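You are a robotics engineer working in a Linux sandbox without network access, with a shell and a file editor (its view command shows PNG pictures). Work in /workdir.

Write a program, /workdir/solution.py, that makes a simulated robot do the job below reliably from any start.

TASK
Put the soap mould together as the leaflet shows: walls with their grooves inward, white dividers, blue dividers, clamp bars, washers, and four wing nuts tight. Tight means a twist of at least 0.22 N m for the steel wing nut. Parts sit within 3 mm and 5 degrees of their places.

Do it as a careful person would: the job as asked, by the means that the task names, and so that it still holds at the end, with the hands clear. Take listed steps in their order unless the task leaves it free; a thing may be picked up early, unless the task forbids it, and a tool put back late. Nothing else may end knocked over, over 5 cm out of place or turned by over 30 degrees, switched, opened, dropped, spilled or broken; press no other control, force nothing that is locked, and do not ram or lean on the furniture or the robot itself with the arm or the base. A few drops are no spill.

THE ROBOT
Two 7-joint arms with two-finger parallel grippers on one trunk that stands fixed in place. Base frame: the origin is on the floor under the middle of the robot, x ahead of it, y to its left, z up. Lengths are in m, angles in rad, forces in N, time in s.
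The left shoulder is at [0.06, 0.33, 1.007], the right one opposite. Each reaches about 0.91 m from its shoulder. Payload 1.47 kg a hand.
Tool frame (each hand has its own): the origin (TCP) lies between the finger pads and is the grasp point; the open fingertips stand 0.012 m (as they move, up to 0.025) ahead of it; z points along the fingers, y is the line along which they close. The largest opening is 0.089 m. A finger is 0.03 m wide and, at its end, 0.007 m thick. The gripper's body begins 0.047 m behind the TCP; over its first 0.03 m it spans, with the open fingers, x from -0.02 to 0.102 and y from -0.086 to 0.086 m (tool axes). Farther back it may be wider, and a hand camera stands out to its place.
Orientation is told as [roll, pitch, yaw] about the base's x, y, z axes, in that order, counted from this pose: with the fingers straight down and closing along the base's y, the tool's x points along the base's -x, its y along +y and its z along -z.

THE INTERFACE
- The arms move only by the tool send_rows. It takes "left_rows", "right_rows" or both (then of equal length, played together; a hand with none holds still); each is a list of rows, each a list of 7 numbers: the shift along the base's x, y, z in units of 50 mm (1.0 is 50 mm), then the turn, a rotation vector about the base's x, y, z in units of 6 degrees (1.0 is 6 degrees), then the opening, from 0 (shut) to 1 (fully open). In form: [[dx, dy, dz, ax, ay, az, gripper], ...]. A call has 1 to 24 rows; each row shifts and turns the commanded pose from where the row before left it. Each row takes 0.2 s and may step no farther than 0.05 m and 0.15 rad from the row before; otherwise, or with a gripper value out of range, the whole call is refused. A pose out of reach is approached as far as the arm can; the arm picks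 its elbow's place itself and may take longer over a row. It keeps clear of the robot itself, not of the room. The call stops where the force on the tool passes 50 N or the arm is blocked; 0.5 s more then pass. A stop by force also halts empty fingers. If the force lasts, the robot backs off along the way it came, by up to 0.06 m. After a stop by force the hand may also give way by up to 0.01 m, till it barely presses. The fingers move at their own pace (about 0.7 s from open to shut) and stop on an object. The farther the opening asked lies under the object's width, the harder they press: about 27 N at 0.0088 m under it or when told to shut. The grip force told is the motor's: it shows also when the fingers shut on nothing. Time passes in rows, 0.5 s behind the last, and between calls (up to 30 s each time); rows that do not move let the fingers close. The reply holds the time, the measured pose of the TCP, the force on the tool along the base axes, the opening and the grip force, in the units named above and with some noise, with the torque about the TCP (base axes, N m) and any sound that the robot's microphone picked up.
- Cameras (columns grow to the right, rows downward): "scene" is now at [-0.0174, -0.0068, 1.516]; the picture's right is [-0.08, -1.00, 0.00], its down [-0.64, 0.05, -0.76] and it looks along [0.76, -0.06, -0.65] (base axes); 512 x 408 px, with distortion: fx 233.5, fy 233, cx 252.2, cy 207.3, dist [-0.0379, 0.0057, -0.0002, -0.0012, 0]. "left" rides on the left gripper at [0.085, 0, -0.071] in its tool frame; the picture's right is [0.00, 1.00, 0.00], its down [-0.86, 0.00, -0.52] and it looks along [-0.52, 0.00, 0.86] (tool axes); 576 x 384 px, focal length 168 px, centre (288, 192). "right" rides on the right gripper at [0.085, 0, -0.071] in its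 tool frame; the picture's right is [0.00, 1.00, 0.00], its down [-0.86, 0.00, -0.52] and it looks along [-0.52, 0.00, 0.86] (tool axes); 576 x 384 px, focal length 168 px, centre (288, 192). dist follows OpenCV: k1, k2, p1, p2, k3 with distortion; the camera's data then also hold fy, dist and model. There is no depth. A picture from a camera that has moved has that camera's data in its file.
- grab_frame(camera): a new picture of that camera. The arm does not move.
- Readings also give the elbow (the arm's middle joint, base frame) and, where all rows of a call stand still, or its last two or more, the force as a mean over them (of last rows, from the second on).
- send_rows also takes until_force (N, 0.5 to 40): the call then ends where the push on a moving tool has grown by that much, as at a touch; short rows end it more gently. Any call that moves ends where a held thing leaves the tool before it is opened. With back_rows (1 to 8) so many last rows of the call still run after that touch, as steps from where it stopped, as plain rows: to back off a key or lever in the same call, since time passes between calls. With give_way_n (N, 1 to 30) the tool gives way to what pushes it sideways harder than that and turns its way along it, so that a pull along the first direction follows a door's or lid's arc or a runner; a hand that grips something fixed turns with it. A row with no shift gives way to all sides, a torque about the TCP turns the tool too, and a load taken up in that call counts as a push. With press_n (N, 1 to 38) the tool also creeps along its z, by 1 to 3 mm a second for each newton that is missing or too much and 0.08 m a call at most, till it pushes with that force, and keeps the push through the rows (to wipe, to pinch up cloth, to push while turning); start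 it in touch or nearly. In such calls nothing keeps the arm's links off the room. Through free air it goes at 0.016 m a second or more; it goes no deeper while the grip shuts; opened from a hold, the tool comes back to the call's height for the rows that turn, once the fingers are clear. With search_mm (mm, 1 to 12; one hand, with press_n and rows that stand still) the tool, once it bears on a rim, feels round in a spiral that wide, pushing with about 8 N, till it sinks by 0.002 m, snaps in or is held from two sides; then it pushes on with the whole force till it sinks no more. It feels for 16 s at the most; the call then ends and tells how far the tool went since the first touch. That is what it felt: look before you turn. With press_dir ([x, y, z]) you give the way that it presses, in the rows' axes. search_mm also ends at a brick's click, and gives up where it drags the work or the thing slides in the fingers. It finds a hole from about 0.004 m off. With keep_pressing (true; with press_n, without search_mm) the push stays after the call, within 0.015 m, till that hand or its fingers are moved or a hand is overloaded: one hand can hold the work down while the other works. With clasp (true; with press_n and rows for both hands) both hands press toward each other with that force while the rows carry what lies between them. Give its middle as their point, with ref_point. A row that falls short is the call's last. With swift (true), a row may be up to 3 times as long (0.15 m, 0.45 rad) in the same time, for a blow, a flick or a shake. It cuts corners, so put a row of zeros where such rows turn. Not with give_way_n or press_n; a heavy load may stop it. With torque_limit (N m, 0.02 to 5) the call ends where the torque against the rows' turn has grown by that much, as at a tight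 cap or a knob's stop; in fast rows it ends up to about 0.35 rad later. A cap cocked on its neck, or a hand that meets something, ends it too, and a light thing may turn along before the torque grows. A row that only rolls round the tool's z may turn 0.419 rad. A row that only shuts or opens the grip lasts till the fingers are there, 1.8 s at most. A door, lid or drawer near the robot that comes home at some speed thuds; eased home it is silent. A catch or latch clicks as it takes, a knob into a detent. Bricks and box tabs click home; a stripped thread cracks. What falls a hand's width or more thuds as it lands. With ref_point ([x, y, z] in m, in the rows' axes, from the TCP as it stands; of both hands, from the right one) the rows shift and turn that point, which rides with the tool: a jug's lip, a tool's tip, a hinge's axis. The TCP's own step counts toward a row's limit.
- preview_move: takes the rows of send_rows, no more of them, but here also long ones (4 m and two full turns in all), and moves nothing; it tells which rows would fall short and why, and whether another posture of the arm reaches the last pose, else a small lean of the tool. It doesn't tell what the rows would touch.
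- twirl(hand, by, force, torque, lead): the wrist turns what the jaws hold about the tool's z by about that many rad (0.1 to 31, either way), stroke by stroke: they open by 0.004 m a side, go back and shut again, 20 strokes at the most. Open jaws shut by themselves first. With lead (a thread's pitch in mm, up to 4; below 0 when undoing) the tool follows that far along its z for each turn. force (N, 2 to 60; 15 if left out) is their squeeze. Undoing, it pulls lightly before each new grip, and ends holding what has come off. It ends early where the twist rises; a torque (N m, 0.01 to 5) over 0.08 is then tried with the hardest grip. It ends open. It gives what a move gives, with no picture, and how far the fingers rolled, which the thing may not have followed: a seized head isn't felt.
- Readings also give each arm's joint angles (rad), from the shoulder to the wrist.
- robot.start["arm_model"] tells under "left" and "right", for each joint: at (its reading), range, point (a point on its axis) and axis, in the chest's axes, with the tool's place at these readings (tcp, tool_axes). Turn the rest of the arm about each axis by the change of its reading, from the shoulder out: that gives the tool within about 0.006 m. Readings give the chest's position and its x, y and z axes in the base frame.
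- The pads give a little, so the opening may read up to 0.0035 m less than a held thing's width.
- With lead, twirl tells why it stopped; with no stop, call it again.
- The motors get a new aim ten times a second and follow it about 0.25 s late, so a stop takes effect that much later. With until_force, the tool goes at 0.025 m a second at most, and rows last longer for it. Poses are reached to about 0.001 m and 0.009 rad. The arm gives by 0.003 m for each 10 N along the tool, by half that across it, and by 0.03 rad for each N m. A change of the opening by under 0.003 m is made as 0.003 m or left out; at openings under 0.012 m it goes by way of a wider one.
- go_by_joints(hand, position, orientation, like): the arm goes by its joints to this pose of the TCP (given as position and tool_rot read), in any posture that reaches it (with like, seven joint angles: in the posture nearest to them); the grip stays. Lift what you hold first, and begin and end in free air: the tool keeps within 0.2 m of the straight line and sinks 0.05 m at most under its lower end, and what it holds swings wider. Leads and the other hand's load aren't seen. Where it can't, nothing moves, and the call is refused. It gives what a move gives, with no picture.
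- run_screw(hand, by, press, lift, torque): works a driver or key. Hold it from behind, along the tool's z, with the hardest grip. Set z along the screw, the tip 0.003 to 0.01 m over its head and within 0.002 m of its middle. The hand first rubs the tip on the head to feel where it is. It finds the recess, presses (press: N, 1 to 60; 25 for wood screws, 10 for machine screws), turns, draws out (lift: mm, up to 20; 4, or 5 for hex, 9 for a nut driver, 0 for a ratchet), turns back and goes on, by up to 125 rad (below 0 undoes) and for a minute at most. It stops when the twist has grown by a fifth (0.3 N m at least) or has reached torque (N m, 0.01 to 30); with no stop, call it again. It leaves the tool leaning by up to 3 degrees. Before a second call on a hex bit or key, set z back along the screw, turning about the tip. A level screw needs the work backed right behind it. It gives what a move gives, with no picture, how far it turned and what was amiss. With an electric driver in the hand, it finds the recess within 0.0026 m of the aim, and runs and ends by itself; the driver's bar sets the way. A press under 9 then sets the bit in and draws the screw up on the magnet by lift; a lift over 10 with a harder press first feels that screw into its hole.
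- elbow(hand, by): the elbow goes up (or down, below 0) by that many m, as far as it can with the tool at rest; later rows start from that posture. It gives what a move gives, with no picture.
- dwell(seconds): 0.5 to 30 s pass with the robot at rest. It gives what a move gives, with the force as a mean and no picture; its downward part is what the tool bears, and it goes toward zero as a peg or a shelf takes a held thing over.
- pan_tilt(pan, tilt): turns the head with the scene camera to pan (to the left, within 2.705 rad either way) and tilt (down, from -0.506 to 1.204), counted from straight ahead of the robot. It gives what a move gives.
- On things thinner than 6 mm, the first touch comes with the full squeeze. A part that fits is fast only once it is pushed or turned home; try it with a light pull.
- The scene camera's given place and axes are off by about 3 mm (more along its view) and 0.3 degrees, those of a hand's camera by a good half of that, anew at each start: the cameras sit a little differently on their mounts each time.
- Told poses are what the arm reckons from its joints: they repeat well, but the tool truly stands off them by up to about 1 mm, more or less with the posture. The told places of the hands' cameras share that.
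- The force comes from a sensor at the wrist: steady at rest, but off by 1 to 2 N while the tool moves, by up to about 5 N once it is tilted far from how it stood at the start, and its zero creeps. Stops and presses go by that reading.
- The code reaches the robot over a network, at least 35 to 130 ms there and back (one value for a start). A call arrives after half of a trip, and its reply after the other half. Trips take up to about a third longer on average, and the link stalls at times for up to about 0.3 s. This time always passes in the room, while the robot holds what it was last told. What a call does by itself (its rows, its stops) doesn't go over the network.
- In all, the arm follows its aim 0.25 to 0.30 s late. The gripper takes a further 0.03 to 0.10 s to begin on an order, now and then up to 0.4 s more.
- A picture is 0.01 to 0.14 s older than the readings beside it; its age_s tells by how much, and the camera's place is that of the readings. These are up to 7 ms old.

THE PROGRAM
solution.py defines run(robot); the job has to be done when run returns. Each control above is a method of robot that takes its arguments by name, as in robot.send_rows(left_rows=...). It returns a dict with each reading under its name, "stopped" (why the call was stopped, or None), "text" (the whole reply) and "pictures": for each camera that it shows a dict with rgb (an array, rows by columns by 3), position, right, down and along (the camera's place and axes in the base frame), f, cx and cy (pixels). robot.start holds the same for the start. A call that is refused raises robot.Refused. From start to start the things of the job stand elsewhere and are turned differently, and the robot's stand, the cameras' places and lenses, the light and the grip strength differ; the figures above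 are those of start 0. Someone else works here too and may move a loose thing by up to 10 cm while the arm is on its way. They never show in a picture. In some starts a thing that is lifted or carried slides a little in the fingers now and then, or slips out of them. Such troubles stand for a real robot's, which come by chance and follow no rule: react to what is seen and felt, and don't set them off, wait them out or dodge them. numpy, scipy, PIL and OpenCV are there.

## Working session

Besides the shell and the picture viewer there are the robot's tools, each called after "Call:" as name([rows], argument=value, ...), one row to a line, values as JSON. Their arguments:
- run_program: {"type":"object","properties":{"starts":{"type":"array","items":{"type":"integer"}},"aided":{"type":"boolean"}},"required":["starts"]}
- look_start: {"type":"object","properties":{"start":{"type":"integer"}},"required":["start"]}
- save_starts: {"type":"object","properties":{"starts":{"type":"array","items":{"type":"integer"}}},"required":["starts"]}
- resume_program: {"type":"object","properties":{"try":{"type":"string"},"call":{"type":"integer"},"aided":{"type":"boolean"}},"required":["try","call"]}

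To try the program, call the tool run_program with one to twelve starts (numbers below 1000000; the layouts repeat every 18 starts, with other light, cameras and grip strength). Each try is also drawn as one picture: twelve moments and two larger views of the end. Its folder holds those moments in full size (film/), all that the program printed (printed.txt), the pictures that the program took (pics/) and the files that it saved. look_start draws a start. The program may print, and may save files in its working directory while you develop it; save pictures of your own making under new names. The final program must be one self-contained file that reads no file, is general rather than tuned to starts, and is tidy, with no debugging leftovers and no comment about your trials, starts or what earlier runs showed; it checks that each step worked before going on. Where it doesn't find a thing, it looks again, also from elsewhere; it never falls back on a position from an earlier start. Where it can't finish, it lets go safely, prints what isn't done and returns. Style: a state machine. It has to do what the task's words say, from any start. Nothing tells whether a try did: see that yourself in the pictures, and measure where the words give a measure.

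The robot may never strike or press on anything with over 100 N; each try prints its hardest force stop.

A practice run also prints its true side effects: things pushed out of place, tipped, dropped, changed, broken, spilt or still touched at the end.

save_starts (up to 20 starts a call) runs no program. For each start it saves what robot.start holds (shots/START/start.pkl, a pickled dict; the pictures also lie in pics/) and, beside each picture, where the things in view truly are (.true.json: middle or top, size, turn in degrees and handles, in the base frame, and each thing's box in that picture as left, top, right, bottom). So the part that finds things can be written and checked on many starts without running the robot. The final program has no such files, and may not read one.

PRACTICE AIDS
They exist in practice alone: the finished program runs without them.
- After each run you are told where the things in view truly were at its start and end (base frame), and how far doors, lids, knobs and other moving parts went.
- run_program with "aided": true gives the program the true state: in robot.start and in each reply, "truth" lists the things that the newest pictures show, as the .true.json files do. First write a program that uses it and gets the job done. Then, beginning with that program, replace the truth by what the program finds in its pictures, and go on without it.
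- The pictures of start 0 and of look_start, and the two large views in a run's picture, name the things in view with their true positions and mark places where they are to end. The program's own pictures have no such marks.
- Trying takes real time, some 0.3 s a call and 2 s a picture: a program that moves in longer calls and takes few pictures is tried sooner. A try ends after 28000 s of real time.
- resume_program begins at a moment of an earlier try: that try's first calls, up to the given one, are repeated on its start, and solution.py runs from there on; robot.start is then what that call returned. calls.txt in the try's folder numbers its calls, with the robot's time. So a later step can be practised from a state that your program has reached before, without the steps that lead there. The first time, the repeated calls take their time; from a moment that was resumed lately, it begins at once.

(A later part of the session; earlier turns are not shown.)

```bash
cd /workdir && cat src/50_find.py src/60_plan.py
```

```text
# --------------------------------------------------------------------------- finding parts

def likeness(pixels, colour):
    """How well pixels agree with a colour's name, from 0 to 1."""
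    red, green, blue = np.moveaxis(pixels + 4, -1, 0)
    most, least = np.maximum(np.maximum(red, green), blue), np.minimum(np.minimum(red, green), blue)

    def ramp(value, none, full):
        return np.clip((value - none) / (full - none), 0, 1)

    if colour == "wood":
        return ramp(red / green, 1.0, 1.06) * ramp(red / blue, 1.35, 1.6) * ramp(most, 20, 40)
    if colour == "green":
        return ramp(green / red, 1.02, 1.10) * ramp(green / blue, 0.95, 1.05)
    if colour == "blue":
        return ramp(blue / red, 1.15, 1.4) * ramp(blue / green, 0.95, 1.1)
    if colour == "black":
        return ramp(green, 130, 95)
    if colour == "white":
        return ramp(most, 35, 75) * ramp(red / blue, 1.8, 1.5) * ramp(red / blue, 0.8, 0.9) * ramp(green / red, 1.2, 1.1)
    return ramp(most, 30, 60) * ramp(most / least, 1.45, 1.3) * ramp(green / red, 1.2, 1.1)      # steel


def level_grid(low, high, z, cell):
    xs, ys = np.arange(low[0], high[0], cell), np.arange(low[1], high[1], cell)
    return np.stack([*np.meshgrid(xs, ys), np.full((len(ys), len(xs)), z)], axis=-1)


def level_maps(views, grid, colours):
    """The views laid over one level: the edges (as doubled angles) and the likeness to each colour."""
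    edges, likenesses, total = 0.0, 0.0, 0.0
    for view in views:
        pixels = view.project(grid)
        image = view.sample(pixels)
        weight = cv2.erode(view.sample(pixels, view.clear), np.ones((3, 3))) / np.sum((grid - view.pose[:3, 3]) ** 2, axis=-1)
        tensor = np.sum((cv2.Sobel(image, -1, 1, 0) + 1j * cv2.Sobel(image, -1, 0, 1)) ** 2, axis=-1)
        edges = edges + weight * tensor / (np.abs(tensor) + 90 ** 2)
        likenesses = likenesses + weight * np.array([likeness(image, colour) for colour in colours])
        total = total + weight
    return edges / (total + 1), likenesses / (total + 1)


def stamp_mean(image, offsets, weights):
    """At each cell, the weighted mean of the image at the given offsets from it."""
    cells = np.rint(offsets[:, :2]).astype(int)
    half = np.abs(cells).max(axis=0)
    kernel = np.zeros(2 * half[::-1] + 1, np.float32)
    np.add.at(kernel, (cells[:, 1] + half[1], cells[:, 0] + half[0]), weights / len(cells))
    return cv2.filter2D(np.float32(image), -1, kernel, borderType=cv2.BORDER_CONSTANT)


def candidates(views, shape, z, low, high, count):
    """The likeliest poses of a shape that stands at height z with its middle between two corners."""
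    reach = np.hypot(*shape.size[:2]) / 2
    cell = (2.5 if shape.size[0] * shape.size[1] > 0.005 else 1.5) * MM
    grid = level_grid(np.subtract(low, reach), np.add(high, reach), z + np.median(shape.points[:, 2]), cell)
    edges, likenesses = level_maps(views, grid, shape.colours)
    edges = ndimage.gaussian_filter(edges, 0.7)
    best, best_yaw = np.zeros(grid.shape[:2]), np.zeros(grid.shape[:2])
    for yaw in np.arange(0, np.pi, 2.3 * cell / reach if reach > 0.03 else np.pi / 3):
        points, outward = shape.points @ turn(UP * yaw).T, shape.outward @ turn(UP * yaw).T
        doubled = (outward[:, 0] + 1j * outward[:, 1]) ** 2
        score = stamp_mean(edges.real, points / cell, doubled.real) + stamp_mean(edges.imag, points / cell, doubled.imag)
        for tone, image in enumerate(likenesses):
            inside = (points - 2 * MM * outward)[shape.tones == tone]
            score *= stamp_mean(image, inside / cell, np.ones(len(inside)))
        best_yaw[score > best] = yaw
        best = np.maximum(best, score)
    best *= np.all((grid[..., :2] >= low) & (grid[..., :2] <= high), axis=-1)
    peaks = np.argwhere((best == ndimage.maximum_filter(best, 9)) & (best > 0.04))
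    peaks = sorted(map(tuple, peaks), key=lambda peak: -best[peak])[:count]
    return [flat(*grid[peak][:2], z, best_yaw[peak]) for peak in peaks]


def along_wings(views, pose):
    """A nut's pose, turned so that its x lies along the bright crests of the wings."""
    yaws = np.arange(-90, 90, 4) * DEG
    crests = np.array([apply(pose @ flat(0, 0, 0, yaw), WING_CRESTS) for yaw in yaws])
    shine = 0.0
    for view in views:
        pixels = view.project(crests)
        colours = view.sample(pixels)
        shine = shine + (likeness(colours, "steel") * colours.min(axis=-1) * view.sample(pixels, view.clear)).sum(axis=1)
    return pose @ flat(0, 0, 0, yaws[np.argmax(ndimage.gaussian_filter1d(shine, 1.5, mode="wrap"))])


def corners(shape, pose, margin=0.0):
    return apply(pose, [(x, y, 0) for x, y in rectangle(*(shape.size[:2] + 2 * margin))])[:, :2]


def gap(first, second):
    """The distance between two convex outlines across the side that parts them best; below 0 if they overlap."""
    sides = np.vstack([np.roll(outline, -1, axis=0) - outline for outline in (first, second)])
    normals = sides[:, ::-1] * (1, -1) / np.linalg.norm(sides, axis=1, keepdims=True)
    one, other = first @ normals.T, second @ normals.T
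    return np.max(np.maximum(one.min(axis=0) - other.max(axis=0), other.min(axis=0) - one.max(axis=0)))


def find(views, shape, guesses, count, solids):
    """The best fits, up to count, of parts of this shape that stand free of the known solids."""
    fits = []
    for pose in guesses:
        ways = [along_wings(views, pose) if shape is NUT else pose]
        if shape in (LONG_WALL, SHORT_WALL):
            ways.append(pose @ flat(0, 0, 0, np.pi))
        fits += [Fit(views, shape, way, solids) for way in ways]
    found = []
    for fit in sorted(fits, key=lambda fit: -fit.merit):
        taken = [(shape, other.pose) for other in found] + [
            (other, pose) for other, pose in solids if pose[2, 3] + other.size[2] > fit.pose[2, 3] + 2 * MM]
        if fit.good and all(gap(corners(shape, fit.pose, -1.5 * MM), corners(*solid, -1.5 * MM)) > 0 for solid in taken):
            found.append(fit)
    return found[:count]


def green_map(views, low, high, cell):
    """Where the bare table shows in at least one view."""
    grid = level_grid(low, high, TABLE, cell)
    green = [likeness(view.sample(pixels), "green") * view.sample(pixels, view.clear)
             for view in views for pixels in [view.project(grid)]]
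    return grid, np.max(green, axis=0) > 0.5


def calibrate(views, base):
    """The error in a camera's told place, from views of the base with the hand turned every way."""
    slack = np.array([0.01, 0.01, 1e-6, 1e-6, 1e-6, 0.05, 0.003, 0.003, 0.003, 0.004, 0.004, 0.004])
    error = np.zeros(6)
    for spread in (5, 4, 3, 2, 1.2, 0.8, 0.6, 0.6):
        information, pull, hits = np.diag(slack ** -2), np.r_[np.zeros(6), -error / slack[6:] ** 2], []
        for view in views:
            view.pose = view.told @ nudge(error)
            rim = Rim(view, BASE, base, [], max(4, 2 * spread))
            offsets, sureness = rim.edges(spread)
            seen_from = inverse(base) @ view.pose
            axes, place = seen_from[:3, :3], seen_from[:3, 3]
            transfer = np.block([[axes, np.cross(place, axes.T).T], [np.zeros((3, 3)), axes]])
            slope, weights = np.hstack([rim.slope, -rim.slope @ transfer]), sureness / (1 + (offsets / spread) ** 2) ** 2
            information += slope.T @ (weights[:, None] * slope)
            pull += slope.T @ (weights * offsets)
            hits += list((np.abs(offsets) < 0.7) & (sureness > 0.25))
        change = np.linalg.solve(information, pull)
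        base, error = base @ nudge(change[:6]), error + change[6:]
    return nudge(error), np.mean(hits)


# --------------------------------------------------------------------------- the leaflet

WALL_TOP = BASE_HEIGHT + LONG_WALL.size[2]
BAR_TOP = WALL_TOP + BAR.size[2]
WASHER_TOP = BAR_TOP + WASHER.size[2]
ANY_YAW = range(0, 360, 30)


class Part:
    def __init__(self, shape, pose):
        self.shape, self.pose = shape, pose


class Place:
    """Where a part belongs on the base. entry: the height from which it has to be guided in."""

    def __init__(self, name, shape, x, y, z, yaws, entry):
        self.name, self.shape, self.entry = name, shape, entry
        self.poses = [flat(x * MM, y * MM, z, yaw * DEG) for yaw in yaws]
        self.seat = None            # the pose on the base of the part that sits here
        self.hand = self.hold = None    # for a nut: the hand that turns it and that hand's last pose on the base
        self.turned, self.tightenings = 0.0, 0

    @property
    def done(self):
        """A nut is tightened once more when all four are on."""
        return self.seat is not None and (self.shape is not NUT or self.tightenings > 1)


def leaflet():
    """The places in the leaflet's order. The base's x points to the right and its y away from the robot."""
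    corners = ["far right", "far left", "near right", "near left"]
    return [
        Place("far long wall", LONG_WALL, 0, 80.3, BASE_HEIGHT, [180], STUD_HEIGHT),
        Place("near long wall", LONG_WALL, 0, -80.3, BASE_HEIGHT, [0], STUD_HEIGHT),
        Place("right short wall", SHORT_WALL, 100, 0, BASE_HEIGHT, [90], WALL_TOP),
        Place("left short wall", SHORT_WALL, -100, 0, BASE_HEIGHT, [-90], WALL_TOP),
        *[Place(f"{name} white divider", WHITE_DIVIDER, 0, y, BASE_HEIGHT, [0, 180], WALL_TOP)
          for name, y in (("far", 24), ("near", -24))],
        *[Place(f"{name} blue divider", BLUE_DIVIDER, x, 0, BASE_HEIGHT, [90, -90], BASE_HEIGHT + WHITE_DIVIDER.size[2])
          for name, x in (("middle", 0), ("left", -48), ("right", 48))],
        *[Place(f"{name} clamp bar", BAR, x, 0, WALL_TOP, [90, -90], STUD_HEIGHT) for name, x in (("left", -118), ("right", 118))],
        *[Place(f"{name} washer", WASHER, x, y, BAR_TOP, ANY_YAW, STUD_HEIGHT) for name, (x, y) in zip(corners, STUDS)],
        *[Place(f"{name} wing nut", NUT, x, y, WASHER_TOP, ANY_YAW, STUD_HEIGHT) for name, (x, y) in zip(corners, STUDS)]]


# --------------------------------------------------------------------------- planning grasps

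# The thickness between the pads, and how far at most the fingertips reach down from the part's top.
HOLDS = {shape: np.array(hold) * MM for shape, hold in (
    (LONG_WALL, (20, 33)), (SHORT_WALL, (12, 33)), (WHITE_DIVIDER, (4, 31)), (BLUE_DIVIDER, (4, 31)),
    (BAR, (32, 11.5)), (WASHER, (22, 7.3)), (NUT, (16, 20)))}
FINGER_ROOM = 13 * MM           # how much wider than the part the jaws open
LIFT = 0.062                    # straight up out of a rack or off a peg
FREE_AIR = TABLE + 0.125        # nothing on the work area reaches this high


def hand_points(opening):
    """Points on the fingers and on the underside of the gripper, in the tool frame."""
    fingers = [(x, side * (opening / 2 / MM + y), z) for x in np.linspace(-15, 15, 5) for side in (1, -1)
               for z, thick in ((25, 7), (18, 13), (5, 13), (-8, 14), (-18, 17), (-30, 22), (-40, 35), (-47, 48)) for y in (0, thick)]
    body = [(x, y, -47) for x in np.linspace(-20, 102, 16) for y in np.linspace(-48, 48, 13)]
    return np.array(fingers + body) * MM


def clearance(points, solids):
    """The least distance from the points to the solids."""
    least = np.inf
    for shape, pose in solids:
        outside = np.abs(apply(inverse(pose), points)[:, None] - shape.boxes[:, 0]) - shape.boxes[:, 1] / 2
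        least = min(least, np.linalg.norm(np.maximum(outside, 0), axis=-1).min())
    return least


def grip_pose(shape, offset, yaw, lean, shallower=0.0):
    """The tool's pose in a part's frame."""
    tip = (offset, 0, shape.size[2] - HOLDS[shape][1] + shallower + 15 * MM * abs(np.sin(lean)))
    return tool(tip, yaw, lean) @ frame((0, 0, -FINGERTIP))


def grips(shape):
    """The ways to hold a shape, as (awkwardness, pose of the tool in the part's frame)."""
    offsets = [0] if shape.small else [0, 6, -6, 15, -15, 25, -25, 35, -35, 48, -48]
    leans = [0] if shape is NUT else [0, 8, 16] if shape in (WASHER, BAR) else [0, 5, 10, 15, 20, 25, 30]
    shallows = [0, 11] if HOLDS[shape][1] > 0.03 else [0]
    return [((4 if shape.small else 1) * lean + 0.6 * abs(offset) + shallower,
             grip_pose(shape, offset * MM, yaw * DEG, lean * DEG, shallower * MM))
            for offset, lean, shallower, yaw in itertools.product(offsets, leans, shallows, ANY_YAW if shape is WASHER else (0, 180))]


def strain(hand, pose, lift):
    """What it costs a hand to stand at this pose and rise from it; infinite if it can't."""
    spare = min(hand.spare_reach(pose), hand.spare_reach(raised(pose, lift)))
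    off_middle = abs(hand.wrist_angle(pose) - np.pi)
    if spare < SPARE_REACH or off_middle > 155 * DEG:
        return np.inf
    return max(0.0, 0.025 - spare) / MM * 0.5 + 2 * off_middle


class Plan:
    def __init__(self, cost, hand, grip, target):
        self.cost, self.hand, self.grip, self.target = cost, hand, grip, target
        self.opening = None


def plan_move(hands, ways, part, targets, solids, lift=LIFT):
    """The easiest way to take a part and set it down at one of the target poses, or None."""
    options = []
    for hand, (cost, grip) in itertools.product(hands, ways):
        cost += strain(hand, part.pose @ grip, LIFT)
        if cost < np.inf:
            options += [Plan(cost + strain(hand, target @ grip, lift), hand, grip, target) for target in targets]
    openings = {opening: hand_points(opening) for opening in HOLDS[part.shape][0] + np.array([1, 0.55]) * FINGER_ROOM}
    for plan in sorted((plan for plan in options if plan.cost < np.inf), key=lambda plan: plan.cost)[:700]:
        for plan.opening, points in openings.items():
            if all(clearance(apply(pose @ plan.grip, points), solids) > 1.4 * MM for pose in (part.pose, plan.target)):
                return plan
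    return None


# --------------------------------------------------------------------------- planning the base's way

WORK = (0.523, -0.01)           # here the base stands firmly on the table, and both arms reach all its studs upright
TABLE_AREA = (0.44, -0.70), (0.93, 0.62)


def glide(stations, step):
    """Level poses from station to station, no corner of the base moving farther than a step."""
    poses = []
    for start, end in zip(stations, stations[1:]):
        shift, spin = end[:3, 3] - start[:3, 3], wrap(heading(end) - heading(start))
        count = int(np.ceil((np.linalg.norm(shift) + 0.18 * abs(spin)) / step))
        poses += [flat(*(start[:3, 3] + shift * part), heading(start) + spin * part) for part in np.arange(1, count + 1) / count]
    return poses


def room_beside(stations, outlines):
    """For each outline, the least gap that the base leaves to it on this way, beyond what it has at the start."""
    way = [corners(BASE, pose) for pose in glide(stations, 0.02)]
    start = corners(BASE, stations[0])
    return np.array([min(gap(place, outline) for place in way) + max(0.0, 8 * MM - gap(start, outline)) for outline in outlines])


def plan_way(start, goals, fixed, movable):
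    """Stations for the base that pass the fixed outlines well, and which of the movable ones are in the way."""
    best = None
    for goal in goals:
        between = [[flat(start[0, 3] + (goal[0, 3] - start[0, 3]) * part, y, TABLE, heading(goal))]
                   for part in (0.15, 0.45, 0.75) for y in (-0.04, -0.02, 0.0, 0.02)]
        for stations in ([start, *middle, goal] for middle in [[]] + between):
            room = room_beside(stations, fixed + movable)
            blocking = room[len(fixed):] < 8 * MM
            least = min([0.02, *room[:len(fixed)], *room[len(fixed):][~blocking]])
            merit = least - 0.008 * blocking.sum() - 0.4 * abs(goal[1, 3] - WORK[1]) - 0.001 * len(stations) - (least < 3 * MM)
            if best is None or merit > best[0]:
                best = merit, stations, blocking, least
    return best[1:]


def parking_poses(views, shape, keep_off):
    """Poses on the bare table with room for a part and the fingers around it, the roomiest first."""
    cell = 5 * MM
    grid, bare = green_map(views, (0.42, -0.75), (0.90, 0.68), cell)
    for outline in keep_off:
        bare &= cv2.fillConvexPoly(np.ones(bare.shape, np.uint8), np.int32((outline - grid[0, 0, :2]) / cell), 0) > 0
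    room = ndimage.distance_transform_edt(np.pad(bare, 1))[1:-1, 1:-1] * cell
    spots = []
    for yaw in np.arange(0, 180, 15) * DEG:
        spine = np.linspace(-0.5, 0.5, 15)[:, None] * shape.size[0] * np.array([np.sin(yaw), np.cos(yaw)]) / cell
        least = np.min([ndimage.shift(room, -offset, order=0) for offset in spine], axis=0) - shape.size[1] / 2
        spots += [(least[row, column], flat(*grid[row, column], yaw))
                  for row, column in np.argwhere(least > 0.015) if row % 4 == 0 and column % 4 == 0]
    return spots
```

```bash
cd /workdir && sed -n 1,300p src/70_job.py
```

```text
# --------------------------------------------------------------------------- the job

CAMERA = (0.085, 0.0, -0.071)
HAND_HEIGHT = FREE_AIR + 0.035
SURVEY = [(0.54, 0.44), (0.77, 0.41), (0.75, 0.23), (0.54, 0.24)]
STANDS_ON = {LONG_WALL: [TABLE], BAR: [TABLE], SHORT_WALL: [TABLE], BOARD: [TABLE],
             WHITE_DIVIDER: [BOARD_TOP, TABLE], BLUE_DIVIDER: [BOARD_TOP, TABLE], WASHER: [BOARD_TOP, TABLE], NUT: [BOARD_TOP, TABLE]}
SAG = 0.02                      # room under a carried part, which may slide down in the fingers
FEEL_AROUND = np.array([(0, 0), (1.7, 0), (-1.7, 0), (0.8, 1.4), (-0.8, -1.4), (-0.8, 1.4), (0.8, -1.4), (3.2, 0), (-3.2, 0)]) * MM
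SEATED = np.array([2.5 * MM, 2.5 * MM, 2 * MM, 0, 1 * DEG, 1.5 * DEG])
NEARBY = sorted(itertools.product(np.arange(-2, 3) * 7 * MM, repeat=2), key=np.linalg.norm)
CLEAR_OF_WINGS = 0.052
TIGHT = 0.38                    # N m, well over the 0.22 asked
PATIENCE = 6                    # setbacks in a row


def overhead(x, y, z=1.02, lean=22 * DEG):
    """The tool pose that has the camera at this point, looking down."""
    return tool((x, y, z), np.pi, lean) @ frame(np.negative(CAMERA))


def midway(first, second):
    """The pose on the table between two others."""
    return flat(*(first[:2, 3] + second[:2, 3]) / 2, TABLE, heading(first) + wrap(heading(second) - heading(first)) / 2)


class Hand(Arm):
    """An arm with its camera."""

    def __init__(self, link, side):
        super().__init__(link, side)
        self.correction = None

    def look(self):
        picture = self.link.call("grab_frame", camera=self.side)["pictures"][self.side]
        note("pic", self.link.count, self.side, round(self.width, 4))  #DEV
        return View(picture, self.width, self.side, np.eye(4) if self.correction is None else self.correction)

    def look_from(self, pose):
        self.travel(self.within_reach(pose), HAND_HEIGHT)
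        return self.look()

    def holds(self, thickness):
        return max(thickness - 3.5 * MM, 2 * MM) < self.width < thickness + 2 * MM

    def rise(self, by=LIFT):
        if self.move(self.within_reach(raised(self.aim, by)), 0.012, spin=0.0):
            raise Trouble(f"the {self.side} hand did not come up")

    def stand_by(self):
        if self.aim[1, 3] * self.outward < 0.43 or self.aim[2, 3] < 0.94:
            self.travel(tool((0.45, 0.46 * self.outward, 0.97), np.pi), HAND_HEIGHT)


class Job:
    """The state machine: each state does one step, checks it and returns the next state."""

    def __init__(self, robot):
        self.link = Link(robot)
        self.left, self.right = self.hands = Hand(self.link, "left"), Hand(self.link, "right")
        self.places = leaflet()
        self.base = self.home = self.way = None
        self.loose, self.rack, self.views = [], [], []
        self.hand = self.part = self.place = self.plan = self.target = None
        self.held = None            # the pose of the part in the tool's frame, while one is held
        self.setbacks = self.tries = 0

    def run(self):
        state = self.begin
        state = restore(self) or state  #DEV
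        while state and self.setbacks <= PATIENCE:
            checkpoint(self, state)  #DEV
            try:
                state = state()
            except Trouble as trouble:
                note("TROUBLE", trouble)  #DEV
                print(f"Setback: {trouble}.")
                self.setbacks += 1
                state = self.recover
        self.finish()

    # ----- what is known

    def on_base(self, base):
        return [(BASE, base)] + [(place.shape, base @ place.seat) for place in self.places if place.seat is not None]

    def solids(self, without=None):
        return [(part.shape, part.pose) for part in self.loose if part is not without] + self.on_base(self.base)

    def mould(self):
        """The base and the large parts on it as one shape."""
        rims, colours = [], []
        for shape, pose in self.on_base(np.eye(4)):
            if not shape.small:
                rims += list(np.c_[apply(pose, shape.points) / MM, shape.outward @ pose[:2, :3].T, shape.tones + len(colours)])
                colours += shape.colours
        return Shape("mould", BASE.size / MM, rims, colours, (BASE.boxes / MM).tolist())

    def seek_mould(self, views, guesses=(), others=()):
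        """The mould's best fit, from guesses or around where it was. Use one hand's views: the arms' reckonings differ."""
        fits = []
        for pose in [*guesses, *([] if self.base is None else [self.base @ flat(x, y, 0) for x, y in NEARBY])]:
            fits.append(Fit(views, self.mould(), pose, [*self.on_base(pose), *others]))
            if min(fits[-1].shares) > GOOD_FIT:
                break
        note("   seeds", len(fits)) if len(fits) > 1 else None  #DEV
        return max(fits, key=lambda fit: fit.merit, default=None)

    def sight_mould(self, views, others=()):
        fit = self.seek_mould(views, others=[(part.shape, part.pose) for part in self.loose] + list(others))
        note("mould", show(fit.pose), "moved", brief(inverse(self.base) @ fit.pose), about(fit))  #DEV
        if not fit.good:
            raise Trouble("the mould is not where it was")
        self.base = fit.pose
        return fit.pose

    def views_of(self, hand):
        return [view for view in self.views if view.side == hand.side]

    def sight_part(self, pose, slack=RESTING):
        """See the chosen part where it stands, and note its pose."""
        fit = Fit([self.hand.look()], self.part.shape, pose, self.solids(without=self.part), slack)
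        note("  seen", brief(inverse(pose) @ fit.pose), about(fit))  #DEV
        if not fit.good:
            raise Trouble(f"the {self.part.shape.name} is not where it was")
        self.part.pose = frame(fit.pose[:3, 3], pose[:3, :3]) if self.part.shape.small else fit.pose

    def is_seated(self, views, place, seat):
        """Whether a part sits in this place, at about this seat. If so, its true seat is noted."""
        expected = self.base @ seat
        others = [(shape, pose) for shape, pose in self.solids() if np.linalg.norm(pose[:3, 3] - expected[:3, 3]) > 5 * MM]
        fit = Fit(views, place.shape, expected, others, SEATED * (1 if not place.shape.small else (0.4, 0.4, 1, 0, 0, 0)))
        error = inverse(expected) @ fit.pose
        note("  seated", place.name, brief(error), about(fit)) if place is self.place else None  #DEV
        if fit.good and np.linalg.norm(error[:2, 3]) < 2.8 * MM and abs(error[2, 3]) < 2 * MM:
            place.seat = seat @ flat(error[0, 3], error[1, 3], 0, heading(error))
            return True
        return False

    # ----- both hands

    def use(self, hand):
        """Clear the other hand out of this one's way."""
        (self.right if hand is self.left else self.left).stand_by()
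        hand.untwist()
        self.hand = hand
        return hand

    def both(self, left, right):
        stopped = follow({self.left: self.left.arch(left, HAND_HEIGHT), self.right: self.right.arch(right, HAND_HEIGHT)})
        if stopped:
            raise Trouble(f"the arms stopped on their way: {stopped}")

    # ----- states: getting ready

    def begin(self):
        self.both(tool((0.42, 0.30, 1.03), 0), tool((0.42, -0.30, 1.03), 0))
        return self.survey

    def survey(self):
        """Take pictures all over the table, after a setback from other places, and find the mould."""
        aside = 0.02 * (0, 0, 1, -1)[self.setbacks % 4]
        self.views = []
        for hand in self.hands:
            hand.opening = FULL_OPENING
            hand.stand_by()
            hand.untwist()
        for x, y in SURVEY:
            self.both(overhead(x - abs(aside), y + aside), overhead(x - abs(aside), aside - y))
            self.views += [hand.look() for hand in self.hands]
        for hand in self.hands:
            self.use(hand)
            self.views += [hand.look_from(overhead(x + aside, 0.05 * hand.outward + aside)) for x in (0.71, 0.54)]
        guesses = [pose @ flat(0, 0, 0, np.pi * (np.sin(heading(pose)) > 0))
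                   for pose in candidates(self.views, BASE, TABLE, *TABLE_AREA, 6)]
        fit = self.seek_mould(self.views_of(self.hands[self.setbacks % 2]), guesses)
        note("survey", fit and show(fit.pose) + about(fit))  #DEV
        if not fit or fit.merit < 0.2:
            raise Trouble("the base is not to be seen")
        self.base = fit.pose
        return self.adjust_cameras

    def adjust_cameras(self):
        """Find how each camera truly sits on its hand, by looking at the base with the hand turned every way."""
        for hand in self.hands:
            if hand.correction is None:
                spot = np.array([min(self.base[0, 3] - 0.09, 0.65), self.base[1, 3] + 0.03 * hand.outward, HAND_HEIGHT])
                bearing = np.arctan2(spot[1] - SHOULDER[hand.side][1], spot[0] - SHOULDER[hand.side][0])
                self.use(hand)
                views = [hand.look_from(tool(spot, bearing + angle * DEG)) for angle in (135, 45, 225, 315)]
                correction, agreement = calibrate(views + self.views_of(hand), self.base)
                note("calibrated", hand.side, brief(correction), round(agreement, 2))  #DEV
                if agreement < 0.45:
                    raise Trouble(f"the {hand.side} camera's pictures of the base do not agree")
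                hand.correction = correction
        return self.take_stock

    def take_stock(self):
        """Find the parts that are not yet on the base."""
        known, self.loose = self.loose, []
        sightings = {hand.side: self.sight_mould(self.views_of(hand)) for hand in self.hands}
        self.base = midway(*sightings.values())
        for view in self.views:
            view.pose = frame(self.base[:3, 3] - sightings[view.side][:3, 3]) @ view.pose
        if self.target is not None and self.place.seat is None:
            self.is_seated(self.views, self.place, self.target)
        self.target = None
        for shape, heights in STANDS_ON.items():
            count = 2 if shape is BOARD else sum(place.shape is shape and place.seat is None for place in self.places)
            if count:
                guesses = [pose for z in heights for pose in candidates(self.views, shape, z, *TABLE_AREA, 3 * count + 4)]
                guesses = [pose for pose in guesses if not shape.small or (pose[2, 3] > TABLE) == self.over_board(pose)]
                fits = find(self.views, shape, guesses + [part.pose for part in known if part.shape is shape], count, self.solids())
                self.loose += [Part(shape, fit.pose) for fit in fits]
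                note("found", shape.name, len(fits), "of", count, [show(fit.pose) + about(fit) for fit in fits])  #DEV
        if self.way is None or self.home[0, 3] < self.base[0, 3] + 0.05:
            self.home = self.base
            self.rack = [corners(part.shape, part.pose, 0.02) for part in self.loose if part.shape in (WHITE_DIVIDER, BLUE_DIVIDER)]
        return self.clear_way if any(not place.done for place in self.places) else self.push_back

    def over_board(self, pose):
        return any(np.all(np.abs(apply(inverse(part.pose), pose[:3, 3])[:2]) < BOARD.size[:2] / 2) for part in self.loose if part.shape is BOARD)

    def fixed_outlines(self):
        return self.rack + [corners(BOARD, part.pose) for part in self.loose if part.shape is BOARD]

    def clear_way(self):
        """Plan the base's way to the front and set aside what lies on it."""
        if -5 * MM < self.base[0, 3] - WORK[0] < 0.012 and abs(self.base[1, 3] - WORK[1]) < 0.035:
            return self.choose
        movable = [part for part in self.loose if part.shape in (LONG_WALL, SHORT_WALL, BAR)]
        goals = [flat(WORK[0], y, TABLE, -np.pi / 2) for y in np.arange(-0.025, 0.0201, 0.005)]
        self.way, blocking, room = plan_way(self.base, goals, self.fixed_outlines(), [corners(part.shape, part.pose) for part in movable])
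        note("way", [show(pose) for pose in self.way], blocking, round(room, 4))  #DEV
        if not blocking.any():
            return self.draw_near
        self.part, self.place = movable[np.argmax(blocking)], None
        hands = sorted(self.hands, key=lambda hand: hand.outward * (1 if self.part.shape is BAR else -1))
        self.plan = self.plan_parking(hands, grips(self.part.shape))
        return self.pick

    def plan_parking(self, hands, ways):
        """A plan to set the chosen part down on the bare table, off the base's way."""
        part = self.part
        keep_off = [corners(BASE, pose, 0.02) for pose in glide([self.base, self.way[-1]] + self.way[::-1], 0.04)]
        keep_off += [corners(shape, pose, 0.01) for shape, pose in self.solids(without=part)] + self.rack
        spots = parking_poses(self.views, part.shape, keep_off)
        for hand in hands:
            def drawback(spot):
                room, pose = spot
                reach = np.linalg.norm(pose[:2, 3] - SHOULDER[hand.side][:2])
                return 0.3 * reach + 3 * max(0.0, reach - 0.64) - 3 * min(room, 0.04)
            for _, pose in sorted(spots, key=drawback)[:12]:
                plan = plan_move([hand], ways, part, [pose, pose @ flat(0, 0, 0, np.pi)], self.solids(without=part))
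                if plan:
                    return plan
        raise Trouble(f"there is no room to set the {part.shape.name} aside")

    def draw_near(self):
        """Draw the base to the front, where both arms reach all its studs."""
        self.slide(self.way[1:])
        return self.clear_way

    def slide(self, stations):
        """Take the mould with both hands, by its clamp bars or else its near studs, and slide it through the stations."""
        def together(poses, step, **stops):
            return follow({hand: hand.path(pose, step, spin=0.0) for hand, pose in zip(self.hands, poses)}, **stops)

        def jaws(opening):
            self.left.opening = self.right.opening = opening
            follow({hand: [hand.aim] for hand in self.hands})

        def sight():
            self.sight_mould([self.use(self.left).look_from(overhead(self.base[0, 3] - 0.03, self.base[1, 3] + 0.05, 1.0))])

        bars = [place.seat[0, 3] for place in self.places if place.shape is BAR and place.seat is not None]
        if len(bars) == 2:
            thickness, holds = HOLDS[BAR][0], [flat(x, 0, WALL_TOP, -np.pi / 2) @ grip_pose(BAR, 0, 0, 16 * DEG) for x in bars]
        else:
            height = 0.076 if self.places[0].seat is None else BAR_TOP + FINGERTIP + 5 * MM
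            thickness, holds = 8 * MM, [tool((x * MM, -0.08, height), -np.pi / 2, 10 * DEG) for x in (-118, 118)]
        self.right.untwist()
        sight()
        self.left.travel(overhead(0.62, 0.25), HAND_HEIGHT)
        self.left.opening = self.right.opening = thickness + FINGER_ROOM
        self.both(*(hand.within_reach(raised(self.base @ hold, 0.05)) for hand, hold in zip(self.hands, holds)))
        sightings = [self.sight_mould([hand.look()]) for hand in self.hands]
        self.base = midway(*sightings)
        holds = [inverse(self.base) @ sighting @ hold for sighting, hold in zip(sightings, holds)]
        if together([self.base @ hold for hold in holds], 0.01, until_force=5):
            raise Trouble("a hand met something on its way to the mould")
        jaws(0.0)
        if not all(hand.holds(thickness) for hand in self.hands):
            raise Trouble("the hands did not get hold of the mould")
        way = glide([self.base] + stations, 5 * MM)
        stopped = follow({hand: [pose @ hold for pose in way] for hand, hold in zip(self.hands, holds)}, until_force=25)
        note("slid", stopped, self.left.force, self.right.force)  #DEV
        self.base = midway(*(hand.pose @ inverse(hold) for hand, hold in zip(self.hands, holds)))
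```

```bash
cd /workdir && sed -n 300,600p src/70_job.py; cat dev/hooks.py; cat dev/tools.py; cat build.py
```

```text
        self.base = midway(*(hand.pose @ inverse(hold) for hand, hold in zip(self.hands, holds)))
        jaws(thickness + FINGER_ROOM)
        together([hand.within_reach(raised(hand.aim, 0.06)) for hand in self.hands], 0.015)
        sight()
        if stopped:
            raise Trouble(f"the mould stuck on its way: {stopped}")

    # ----- states: one part

    def choose(self):
        """Take up the leaflet's next open place, and the part and the grasp that suit it best."""
        open_places = [place for place in self.places if place.seat is None]
        slack = [place for place in self.places if place.seat is not None and not place.done
                 and not (open_places and place.tightenings)]
        if slack:
            self.place = slack[0]
            return self.return_to_nut
        if not open_places:
            return self.push_back
        self.place = open_places[0]
        alike = [place for place in open_places if place.shape is self.place.shape]
        parts = [part for part in self.loose if part.shape is self.place.shape]
        if not parts:
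            raise Trouble(f"no {self.place.shape.name} is to be seen")
        plans = [[self.plan_for(part, place) for part in parts] for place in alike[:len(parts)]]
        _, matches = linear_sum_assignment([[plan.cost if plan else 1e4 for plan in row] for row in plans])
        self.part, self.plan = parts[matches[0]], plans[0][matches[0]]
        if not self.plan:       # no one grasp does it: put the part where the hand on its place's side takes it easily
            hands = sorted(self.hands, key=lambda hand: hand.outward * self.place.poses[0][0, 3])
            self.plan, self.place = self.plan_parking(hands, grips(self.part.shape)), None
            self.setbacks += 1
        return self.pick

    def plan_for(self, part, place):
        lift = place.entry - place.poses[0][2, 3] + (0.012 if part.shape.small else SAG)
        targets = [self.base @ pose for pose in place.poses]
        return plan_move(self.hands, grips(part.shape), part, targets, self.solids(without=part), lift)

    def pick(self):
        """Take the part, with a look at it from above and one from close by."""
        part, hand, grip = self.part, self.use(self.plan.hand), self.plan.grip
        thickness, depth = HOLDS[part.shape]
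        note("pick", part.shape.name, show(part.pose), hand.side, "grip", brief(grip), "to", show(self.plan.target), round(self.plan.cost, 1), self.plan.opening)  #DEV
        hand.opening = thickness + 3 * FINGER_ROOM
        hand.travel(hand.within_reach(raised(part.pose @ grip, depth + 0.05)), HAND_HEIGHT)
        self.sight_part(part.pose)
        hand.opening = self.plan.opening
        hand.trim(raised(part.pose @ grip, depth + 8 * MM), 0.008)
        self.sight_part(part.pose)
        if hand.trim(part.pose @ grip, 0.005, until_force=5):
            raise Trouble(f"the fingers met something at the {part.shape.name}")
        hand.grip(0.0)
        note("  gripped", round(hand.width, 4), brief(inverse(part.pose @ grip) @ hand.pose), hand.force)  #DEV
        if not hand.holds(thickness):
            raise Trouble(f"the fingers did not get the {part.shape.name}")
        centred = hand.pose @ inverse(grip)
        along = apply(inverse(centred), part.pose[:3, 3])[0]
        part.pose = flat(*centred[:2, 3], part.pose[2, 3], heading(centred)) @ flat(along, 0, 0)
        self.held = inverse(hand.pose) @ part.pose
        self.loose.remove(part)
        low = raised(hand.aim, 0.02)
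        if follow({hand: hand.path(low, 0.005, spin=0.0) + hand.path(raised(hand.aim, LIFT), 0.015, spin=0.0, start=low)}):
            raise Trouble(f"the {part.shape.name} did not come up")
        return self.insert if self.place else self.set_aside

    def carry(self, pose):
        """Bring the held part to a pose in free air."""
        goal = pose @ inverse(self.held)
        self.hand.travel(goal, FREE_AIR + goal[2, 3] - pose[2, 3], 0.03)
        self.feel_held()

    def feel_held(self):
        if not self.hand.holds(HOLDS[self.part.shape][0]):
            raise Trouble(f"the {self.part.shape.name} slipped out of the fingers")

    def let_go(self):
        self.hand.grip(self.plan.opening)
        self.held = None
        self.hand.rise()
        self.hand.opening = 0.06

    def set_down(self, pose):
        hand = self.hand
        self.carry(raised(pose, 0.045))
        stopped = hand.trim(raised(pose, -4 * MM) @ inverse(self.held), 0.004, until_force=9)
        note("  set down", stopped, brief(inverse(pose) @ hand.pose @ self.held), hand.force)  #DEV
        self.let_go()
        self.loose.append(self.part)
        self.sight_part(pose)

    def set_aside(self):
        self.set_down(self.plan.target)
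        return self.survey if self.setbacks else self.clear_way

    def true_place(self, nominal):
        """A place's pose, moved to suit the grooves as the walls really stand."""
        wall = {SHORT_WALL: LONG_WALL, WHITE_DIVIDER: SHORT_WALL, BLUE_DIVIDER: LONG_WALL}.get(self.place.shape)
        if not wall:
            return nominal
        ends = []
        for end in apply(nominal, [(side * self.place.shape.size[0] / 2, 0, 0) for side in (-1, 1)]):
            mate = min((place for place in self.places if place.shape is wall), key=lambda place: np.linalg.norm(place.seat[:3, 3] - end))
            ends.append(apply(mate.seat @ inverse(mate.poses[0]), end))
        span = ends[1] - ends[0]
        return flat(*(ends[0] + span / 2), np.arctan2(span[1], span[0]))

    def insert(self):
        """Line the held part up over its place."""
        hand, part, place = self.hand, self.part, self.place
        if part.shape is NUT:
            nominal = min(place.poses, key=lambda pose: abs(hand.wrist_angle(self.base @ pose @ inverse(self.held)) - 305 * DEG))
        else:
            nominal = min(place.poses, key=lambda pose: abs(wrap(heading(self.base @ pose) - heading(self.plan.target))))
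        self.carry(raised(self.base @ nominal, place.entry - nominal[2, 3] + (0.012 if part.shape.small else SAG)))
        self.sight_mould([hand.look()], [(part.shape, hand.pose @ self.held)])
        self.target, self.tries = self.true_place(nominal), 0
        return self.start_thread if part.shape is NUT else self.lower

    def touch_down(self, height, step, force):
        """Lower the held part toward a height over its place; after a miss, a little to one side. Returns the height reached."""
        hand, place = self.hand, self.base @ self.target
        if self.tries == len(FEEL_AROUND):
            raise Trouble(f"the {self.place.name} does not go in")
        goal = place @ flat(*FEEL_AROUND[self.tries], height) @ inverse(self.held)
        if self.tries:
            hand.shift(5 * MM * UP)
        hand.move(frame((*goal[:2, 3], hand.aim[2, 3]), goal[:3, :3]))
        note("  hover", brief(inverse(place) @ hand.pose @ self.held), hand.force)  #DEV
        stopped = hand.trim(goal, step, until_force=force)
        note("  down", stopped, brief(inverse(place) @ hand.pose @ self.held), hand.force)  #DEV
        self.tries += 1
        self.feel_held()
        return (hand.pose @ self.held)[2, 3] - place[2, 3]

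    def lower(self):
        """Lower the part in. It is home if it stops well under the rims that it could have landed on."""
        if self.touch_down(-2.5 * MM, 0.003, 7) > min(0.023, 0.62 * (self.place.entry - self.target[2, 3])):
            return self.lower
        self.hand.look()  #DEV
        self.let_go()
        return self.check

    def check(self):
        """See from two sides that the part sits in its place."""
        x, y, _ = apply(self.base, 0.6 * self.target[:3, 3])
        views = [self.hand.look_from(overhead(x + 0.02 + aside, y + aside, 0.99, 15 * DEG)) for aside in (-0.035, 0.035)]
        self.sight_mould(views, [(self.place.shape, self.base @ self.target)])
        if not self.is_seated(views, self.place, self.target):
            raise Trouble(f"the {self.place.name} does not sit right")
        for place in self.places:       # the parts shift in their play as others go in
            if place.seat is not None and not place.shape.small and place is not self.place:
                self.is_seated(views, place, place.seat)
        self.target, self.setbacks = None, 0
        return self.choose

    # ----- states: a wing nut

    def start_thread(self):
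        """Set the nut on its stud, turn it under a light push, and try it with a light pull."""
        hand, place = self.hand, self.place
        height = self.touch_down(4 * MM, 0.0015, 3)
        if 9.7 * MM < height < 11.8 * MM and self.tries < 4:     # it stands on the stud's end
            return self.start_thread
        hand.spin(90 * DEG - hand.wrist_angle(hand.aim), 0.3, press_n=4)
        before = hand.position[2]
        note("  turned", brief(inverse(self.base @ self.target) @ hand.pose @ self.held), hand.force)  #DEV
        hand.shift(8 * MM * UP, 0.001, until_force=7)
        note("  pulled", brief(inverse(self.base @ self.target) @ hand.pose @ self.held), hand.force)  #DEV
        hand.aim = hand.pose
        if hand.position[2] - before > 2.5 * MM:
            return self.start_thread
        hand.grip(CLEAR_OF_WINGS)
        self.held, place.seat, place.hand = None, self.target, hand
        hand.aim = hand.pose
        hand.trim(tool(apply(self.base @ self.target, (FINGERTIP + 3.5 * MM) * UP), tool_yaw(hand.aim)), 0.003)
        return self.turn_nut

    def return_to_nut(self):
        place, hand = self.place, self.use(self.place.hand)
        hand.opening = CLEAR_OF_WINGS
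        self.sight_mould([hand.look_from(raised(self.base @ place.hold, 0.035))])
        if hand.trim(self.base @ place.hold, 0.005, until_force=5):
            raise Trouble(f"the fingers met something at the {place.name}")
        self.target = place.seat
        return self.tighten if place.tightenings else self.turn_nut

    def grip_nut(self):
        """Shut the jaws on the nut's hub, after turning back half a turn if the wrist nears its end."""
        hand, place = self.hand, self.place
        if hand.wrist_angle(hand.aim) < 125 * DEG:
            if hand.opening < CLEAR_OF_WINGS:
                hand.grip(CLEAR_OF_WINGS)
            hand.spin(np.pi, 0.4)
        if hand.opening:
            hand.grip(0.0)
        if not hand.holds(HOLDS[NUT][0]):
            raise Trouble(f"the fingers did not get the {place.name}")

    def twist_nut(self, angle, swing, **stops):
        hand, place = self.hand, self.place
        before = hand.wrist_angle(hand.pose)
        stopped = hand.spin(-angle, swing, **stops)
        place.turned += before - hand.wrist_angle(hand.pose)
        place.hold = inverse(self.base) @ hand.aim
        return stopped

    def turn_nut(self):
        """Run the nut down by one stroke."""
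        if self.place.turned > 12 * 2 * np.pi:
            raise Trouble(f"the {self.place.name} does not tighten")
        self.grip_nut()
        seated = self.twist_nut(self.hand.wrist_angle(self.hand.aim) - 90 * DEG, 0.14, torque_limit=0.16)
        return self.tighten if seated else self.turn_nut

    def tighten(self):
        """Turn the nut on in small steps until the twist that it takes is well over the one asked."""
        hand, place = self.hand, self.place
        self.grip_nut()
        while hand.wrist_angle(hand.aim) > 60 * DEG:
            self.twist_nut(3 * DEG, 0.02)
            note("   twist", place.name, hand.reading("ft_torque")[2], round(place.turned / DEG), round(hand.width, 4))  #DEV
            if hand.twist_holds(TIGHT):
                if place.turned < 4 * 2 * np.pi:
                    raise Trouble(f"the {place.name} jams before it is down")
                place.tightenings += 1
                hand.grip(CLEAR_OF_WINGS)
                hand.rise(0.04)
                self.target, self.setbacks = None, 0
                return self.choose
        return self.turn_nut

    # ----- states: the end, and setbacks

    def push_back(self):
        """Slide the finished mould back to where its base stood."""
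        if np.linalg.norm(self.base[:2, 3] - self.home[:2, 3]) < 0.025:
            return None
        stations, _, room = plan_way(self.home, [self.base], self.fixed_outlines(), [])
        note("way back", [show(pose) for pose in stations], round(room, 4))  #DEV
        self.slide(stations[-2::-1])
        return self.push_back

    def recover(self):
        """Put back what is still held, lift the hands clear and look at everything afresh."""
        if self.held is not None and self.hand.holds(HOLDS[self.part.shape][0]):
            self.target = None
            self.set_down(self.part.pose)
        self.held = None
        for hand in self.hands:
            if hand.position[2] < HAND_HEIGHT:
                if hand.opening == 0:
                    hand.grip(hand.width + FINGER_ROOM)
                hand.rise(HAND_HEIGHT - hand.position[2])
        return self.survey

    def finish(self):
        """Let go of anything held, take the hands away and tell what is not done."""
        if self.held is not None:
            with contextlib.suppress(Trouble):
                self.hand.shift((TABLE - (self.hand.pose @ self.held)[2, 3]) * UP, 0.005, until_force=4)
                self.let_go()
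        for hand in self.hands:
            with contextlib.suppress(Trouble):
                if hand.opening == 0:
                    hand.grip(hand.width + FINGER_ROOM)
                hand.stand_by()
        undone = [place.name for place in self.places if not place.done]
        print("Not done: " + ", ".join(undone) + "." if undone else "The mould is together and its four wing nuts are tight.")


def run(robot):
    Job(robot).run()


import pickle, base64, time as _time
_LOG = open("log.txt", "w"); _STATE = {}; _TRUTH = {}
_now = [0.0, 0]
def note(*a):
    print(f"[{_now[1]} {_now[0]:.0f}s]", *[np.round(x * 1.0, 2).tolist() if isinstance(x, np.ndarray) else x for x in a], file=_LOG, flush=True)
def show(p): return f"({p[0,3]*1000:.1f},{p[1,3]*1000:.1f},{p[2,3]*1000:.1f} {heading(p)/DEG:.2f})"
def brief(p):
    r = Rotation.from_matrix(p[:3, :3]).as_rotvec() / DEG
    return f"<{p[0,3]*1000:.1f},{p[1,3]*1000:.1f},{p[2,3]*1000:.1f} r {r[0]:.1f},{r[1]:.1f},{r[2]:.2f}>"
def about(f): return f" m={f.merit:.2f} n={f.count}"
_TR = open("trace.txt", "w")
def trace(link, control, arguments, reply):
    _now[:] = reply.get("time", _now[0]), link.count
    print(link.count, control, {k: (len(v) if "rows" in k and isinstance(v, list) else v) for k, v in arguments.items()}, "=>", reply["text"].replace("\n", " | "), file=_TR, flush=True)
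    if reply.get("truth") and control == "grab_frame":
        _TRUTH[link.count] = reply["truth"], {k: v for k, v in link.readings.items() if k not in ("pictures", "truth", "text")}
        pickle.dump(_TRUTH, open("truth.pkl", "wb"))
    if reply.get("stopped") and "until_force" not in arguments: note("  stop:", reply["stopped"])
    for line in reply["text"].split("\n"):
        if "sound" in line.lower() or "heard" in line.lower(): note("  ", line)
_SHAPES = {s.name: s for s in (BASE, LONG_WALL, SHORT_WALL, WHITE_DIVIDER, BLUE_DIVIDER, BAR, WASHER, NUT, BOARD)}
def _pack(job, x):
    if isinstance(x, Shape): return ("@shape", x.name)
    if isinstance(x, Hand): return ("@hand", x.side)
    if isinstance(x, Place): return ("@place", job.places.index(x))
    if isinstance(x, Part): return ("@loose", job.loose.index(x)) if x in job.loose else ("@part", _pack(job, vars(x)))
    if isinstance(x, Plan): return ("@plan", _pack(job, vars(x)))
    if isinstance(x, dict): return {k: _pack(job, v) for k, v in x.items()}
    if isinstance(x, list): return [_pack(job, v) for v in x]
    return x
def _unpack(job, x):
    if isinstance(x, tuple) and x and isinstance(x[0], str) and x[0][:1] == "@":
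        if x[0] == "@shape": return _SHAPES[x[1]]
        if x[0] == "@hand": return getattr(job, x[1])
        if x[0] == "@place": return job.places[x[1]]
        if x[0] == "@loose": return job.loose[x[1]]
        o = object.__new__(Part if x[0] == "@part" else Plan); vars(o).update(_unpack(job, x[1])); return o
    if isinstance(x, dict): return {k: _unpack(job, v) for k, v in x.items()}
    if isinstance(x, list): return [_unpack(job, v) for v in x]
    return x
def checkpoint(job, state):
    note("STATE", state.__name__)
    if state.__name__ == "turn_nut" and job.place.turned > 0: return
    s = dict(state=state.__name__, loose=[_pack(job, vars(p)) for p in job.loose],
             places=[_pack(job, {k: v for k, v in vars(p).items() if k not in ("shape", "poses", "entry", "name")}) for p in job.places],
             hands=[{k: v for k, v in vars(h).items() if k != "link"} for h in job.hands],
             rest=_pack(job, {k: v for k, v in vars(job).items() if k not in ("link", "left", "right", "hands", "places", "loose", "views")}))
    _STATE[job.link.count] = pickle.dumps(s)
    pickle.dump(_STATE, open("states.pkl", "wb"))
def restore(job):
    if not RESUME: return None
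    s = pickle.loads(base64.b64decode(RESUME))
    job.loose = [Part(**_unpack(job, p)) for p in s["loose"]]
    for p, v in zip(job.places, s["places"]): vars(p).update(_unpack(job, v))
    for h, v in zip(job.hands, s["hands"]): vars(h).update(v)
    vars(job).update(_unpack(job, s["rest"]))
    return getattr(job, RESUME_STATE or s["state"])
import glob,pickle,json,os,sys
_src=''.join(open(f).read() for f in sorted(glob.glob('/workdir/src/*.py')))
exec(compile(_src,'src','exec'),globals())
np.set_printoptions(precision=2,suppress=True,linewidth=180)
SH={'mould base':'BASE','long mould wall':'LONG_WALL','short mould wall':'SHORT_WALL','long white divider':'WHITE_DIVIDER','short blue divider':'BLUE_DIVIDER','clamp bar':'BAR','thick washer':'WASHER'}
def truth(start):
    T={}
    for f in glob.glob(f'/workdir/shots/{start%18}/pics/*.true.json'):
        for t in json.load(open(f))['things']: T[(t['name'],tuple(t['centre']))]=t
    return [(globals()[SH[t['name']]],flat(*t['centre'][:2],t['foot_top_z'][0],t['yaw']*DEG)) for t in T.values() if SH.get(t['name']) in globals()]
def overlay(view,items,scale=3,solids=(),crop=None,gamma=0.75):
    im=np.uint8(255*(np.clip(view.image,0,255)[...,::-1]/255)**gamma)
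    im=cv2.resize(im,None,fx=scale,fy=scale,interpolation=cv2.INTER_CUBIC)
    for shape,pose in items:
        P=apply(pose,shape.points); seen=view.sees(P,[s for s in solids if s[1] is not pose])
        for uv in view.project(P[seen]) if seen.any() else []:
            cv2.circle(im,tuple(np.int32(np.round(((uv+0.5)*scale-0.5)*8))),8,(255,0,255),-1,cv2.LINE_AA,3)
    if crop: im=im[crop[1]*scale:crop[3]*scale,crop[0]*scale:crop[2]*scale]
    return im
def show(pose): return f'({pose[0,3]*1000:.1f},{pose[1,3]*1000:.1f},{pose[2,3]*1000:.1f} yaw {heading(pose)/DEG:.2f} tilt {np.arccos(min(1,pose[2,2]))/DEG:.2f})'
def tile(ims,cols):
    H=max(i.shape[0] for i in ims); W=max(i.shape[1] for i in ims)
    ims=[cv2.copyMakeBorder(i,0,H-i.shape[0],0,W-i.shape[1],0) for i in ims]
    while len(ims)%cols: ims.append(np.zeros_like(ims[0]))
    return np.vstack([np.hstack(ims[i:i+cols]) for i in range(0,len(ims),cols)])
CALL0=0
def note(*a): print(*a)
def trace(*a): pass
def brief(p):
    r = Rotation.from_matrix(p[:3, :3]).as_rotvec() / DEG
    return f"<{p[0,3]*1000:.1f},{p[1,3]*1000:.1f},{p[2,3]*1000:.1f} r {r[0]:.1f},{r[1]:.1f},{r[2]:.2f}>"
def about(f): return f" m={f.merit:.2f} n={f.count}"
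def run_pics(run):
    import re
    return [(int(m[1]),m[2],float(m[3])) for m in re.finditer(r'pic (\d+) (\w+) ([-\d.e]+)',open(run+'/log.txt').read())]
def run_state(run,call=None):
    S=pickle.load(open(run+'/states.pkl','rb')); k=max(c for c in S if call is None or c<=call)
    return pickle.loads(S[k])
def run_file(run,call):
    files=sorted((f for f in glob.glob(f'{run}/pics/*.png') if not os.path.basename(f).startswith('000')),key=lambda f:int(os.path.basename(f).split('_')[0]))
    P=run_pics(run); files=files[-len(P):]
    return files[[n for n,_,_ in P].index(call)]
def run_view(run,call,calibrated=True):
    for n,side,w in run_pics(run):
        if n==call:
            f=run_file(run,call); assert side in f
            p=json.load(open(f[:-3]+'json')); p['rgb']=cv2.imread(f)[...,::-1]
            C=run_state(run)['hands'][side=='right']['correction'] if calibrated else np.eye(4)
            return View(p,w,side,C)
def job_at(run,call):
    S=run_state(run,call); J=object.__new__(Job); J.places=leaflet()
    SS={s.name:s for s in (BASE, LONG_WALL, SHORT_WALL, WHITE_DIVIDER, BLUE_DIVIDER, BAR, WASHER, NUT, BOARD)}
    for p,v in zip(J.places,S['places']): vars(p).update(v)
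    J.loose=[Part(SS[p['shape'][1]],p['pose']) for p in S['loose']]
    vars(J).update({k:v for k,v in S['rest'].items() if isinstance(v,(np.ndarray,int,float))})
    return J
def marks(view,fit,shape,scale=3,crop=None,gamma=0.75):
    im=overlay(view,[],scale,gamma=gamma)
    for r in fit.rims[:1]:
        o,s=r.edges(0.6)
        for uv,a,b,h in zip(r.pixels,o,s,r.hue):
            c=(0,255,0) if abs(a)<0.9 and b>0.25 and h>0.3 else (255,0,0) if h<=0.3 else (0,0,255)
            cv2.circle(im,tuple(np.int32(np.round(((uv+0.5)*scale-0.5)*8))),12,c,-1,cv2.LINE_AA,3)
    if crop: im=im[crop[1]*scale:crop[3]*scale,crop[0]*scale:crop[2]*scale]
    return im
def run_truth(run): return pickle.load(open(run+'/truth.pkl','rb'))
def hand_pose(readings,side):
    return frame(readings[side+'_position'],Rotation.from_euler('xyz',readings[side+'_tool_rot']).as_matrix()@POINTING_DOWN)
"""build.py final | build.py dev [extra.py] [run_folder call [state]]"""
import sys,glob,pickle,base64,re
src=''.join(open(f).read() for f in sorted(glob.glob('/workdir/src/*.py')))
a=sys.argv[1:]
if a[0]=='final':
    src=''.join(l for l in src.splitlines(True) if '#DEV' not in l)
else:
    a=a[1:]; extra=''
    if a and a[0].endswith('.py'): extra=open(a.pop(0)).read()
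    res,call,state=None,0,None
    if a:
        call=int(a[1]); res=base64.b64encode(pickle.load(open(a[0]+'/states.pkl','rb'))[call]).decode(); state=a[2] if len(a)>2 else None
    src+=open('/workdir/dev/hooks.py').read()+f'\nRESUME={res!r}\nCALL0={call}\nRESUME_STATE={state!r}\n'+extra
open('/workdir/solution.py','w').write(src); compile(src,'solution.py','exec'); print(len(src.splitlines()),'lines')
```

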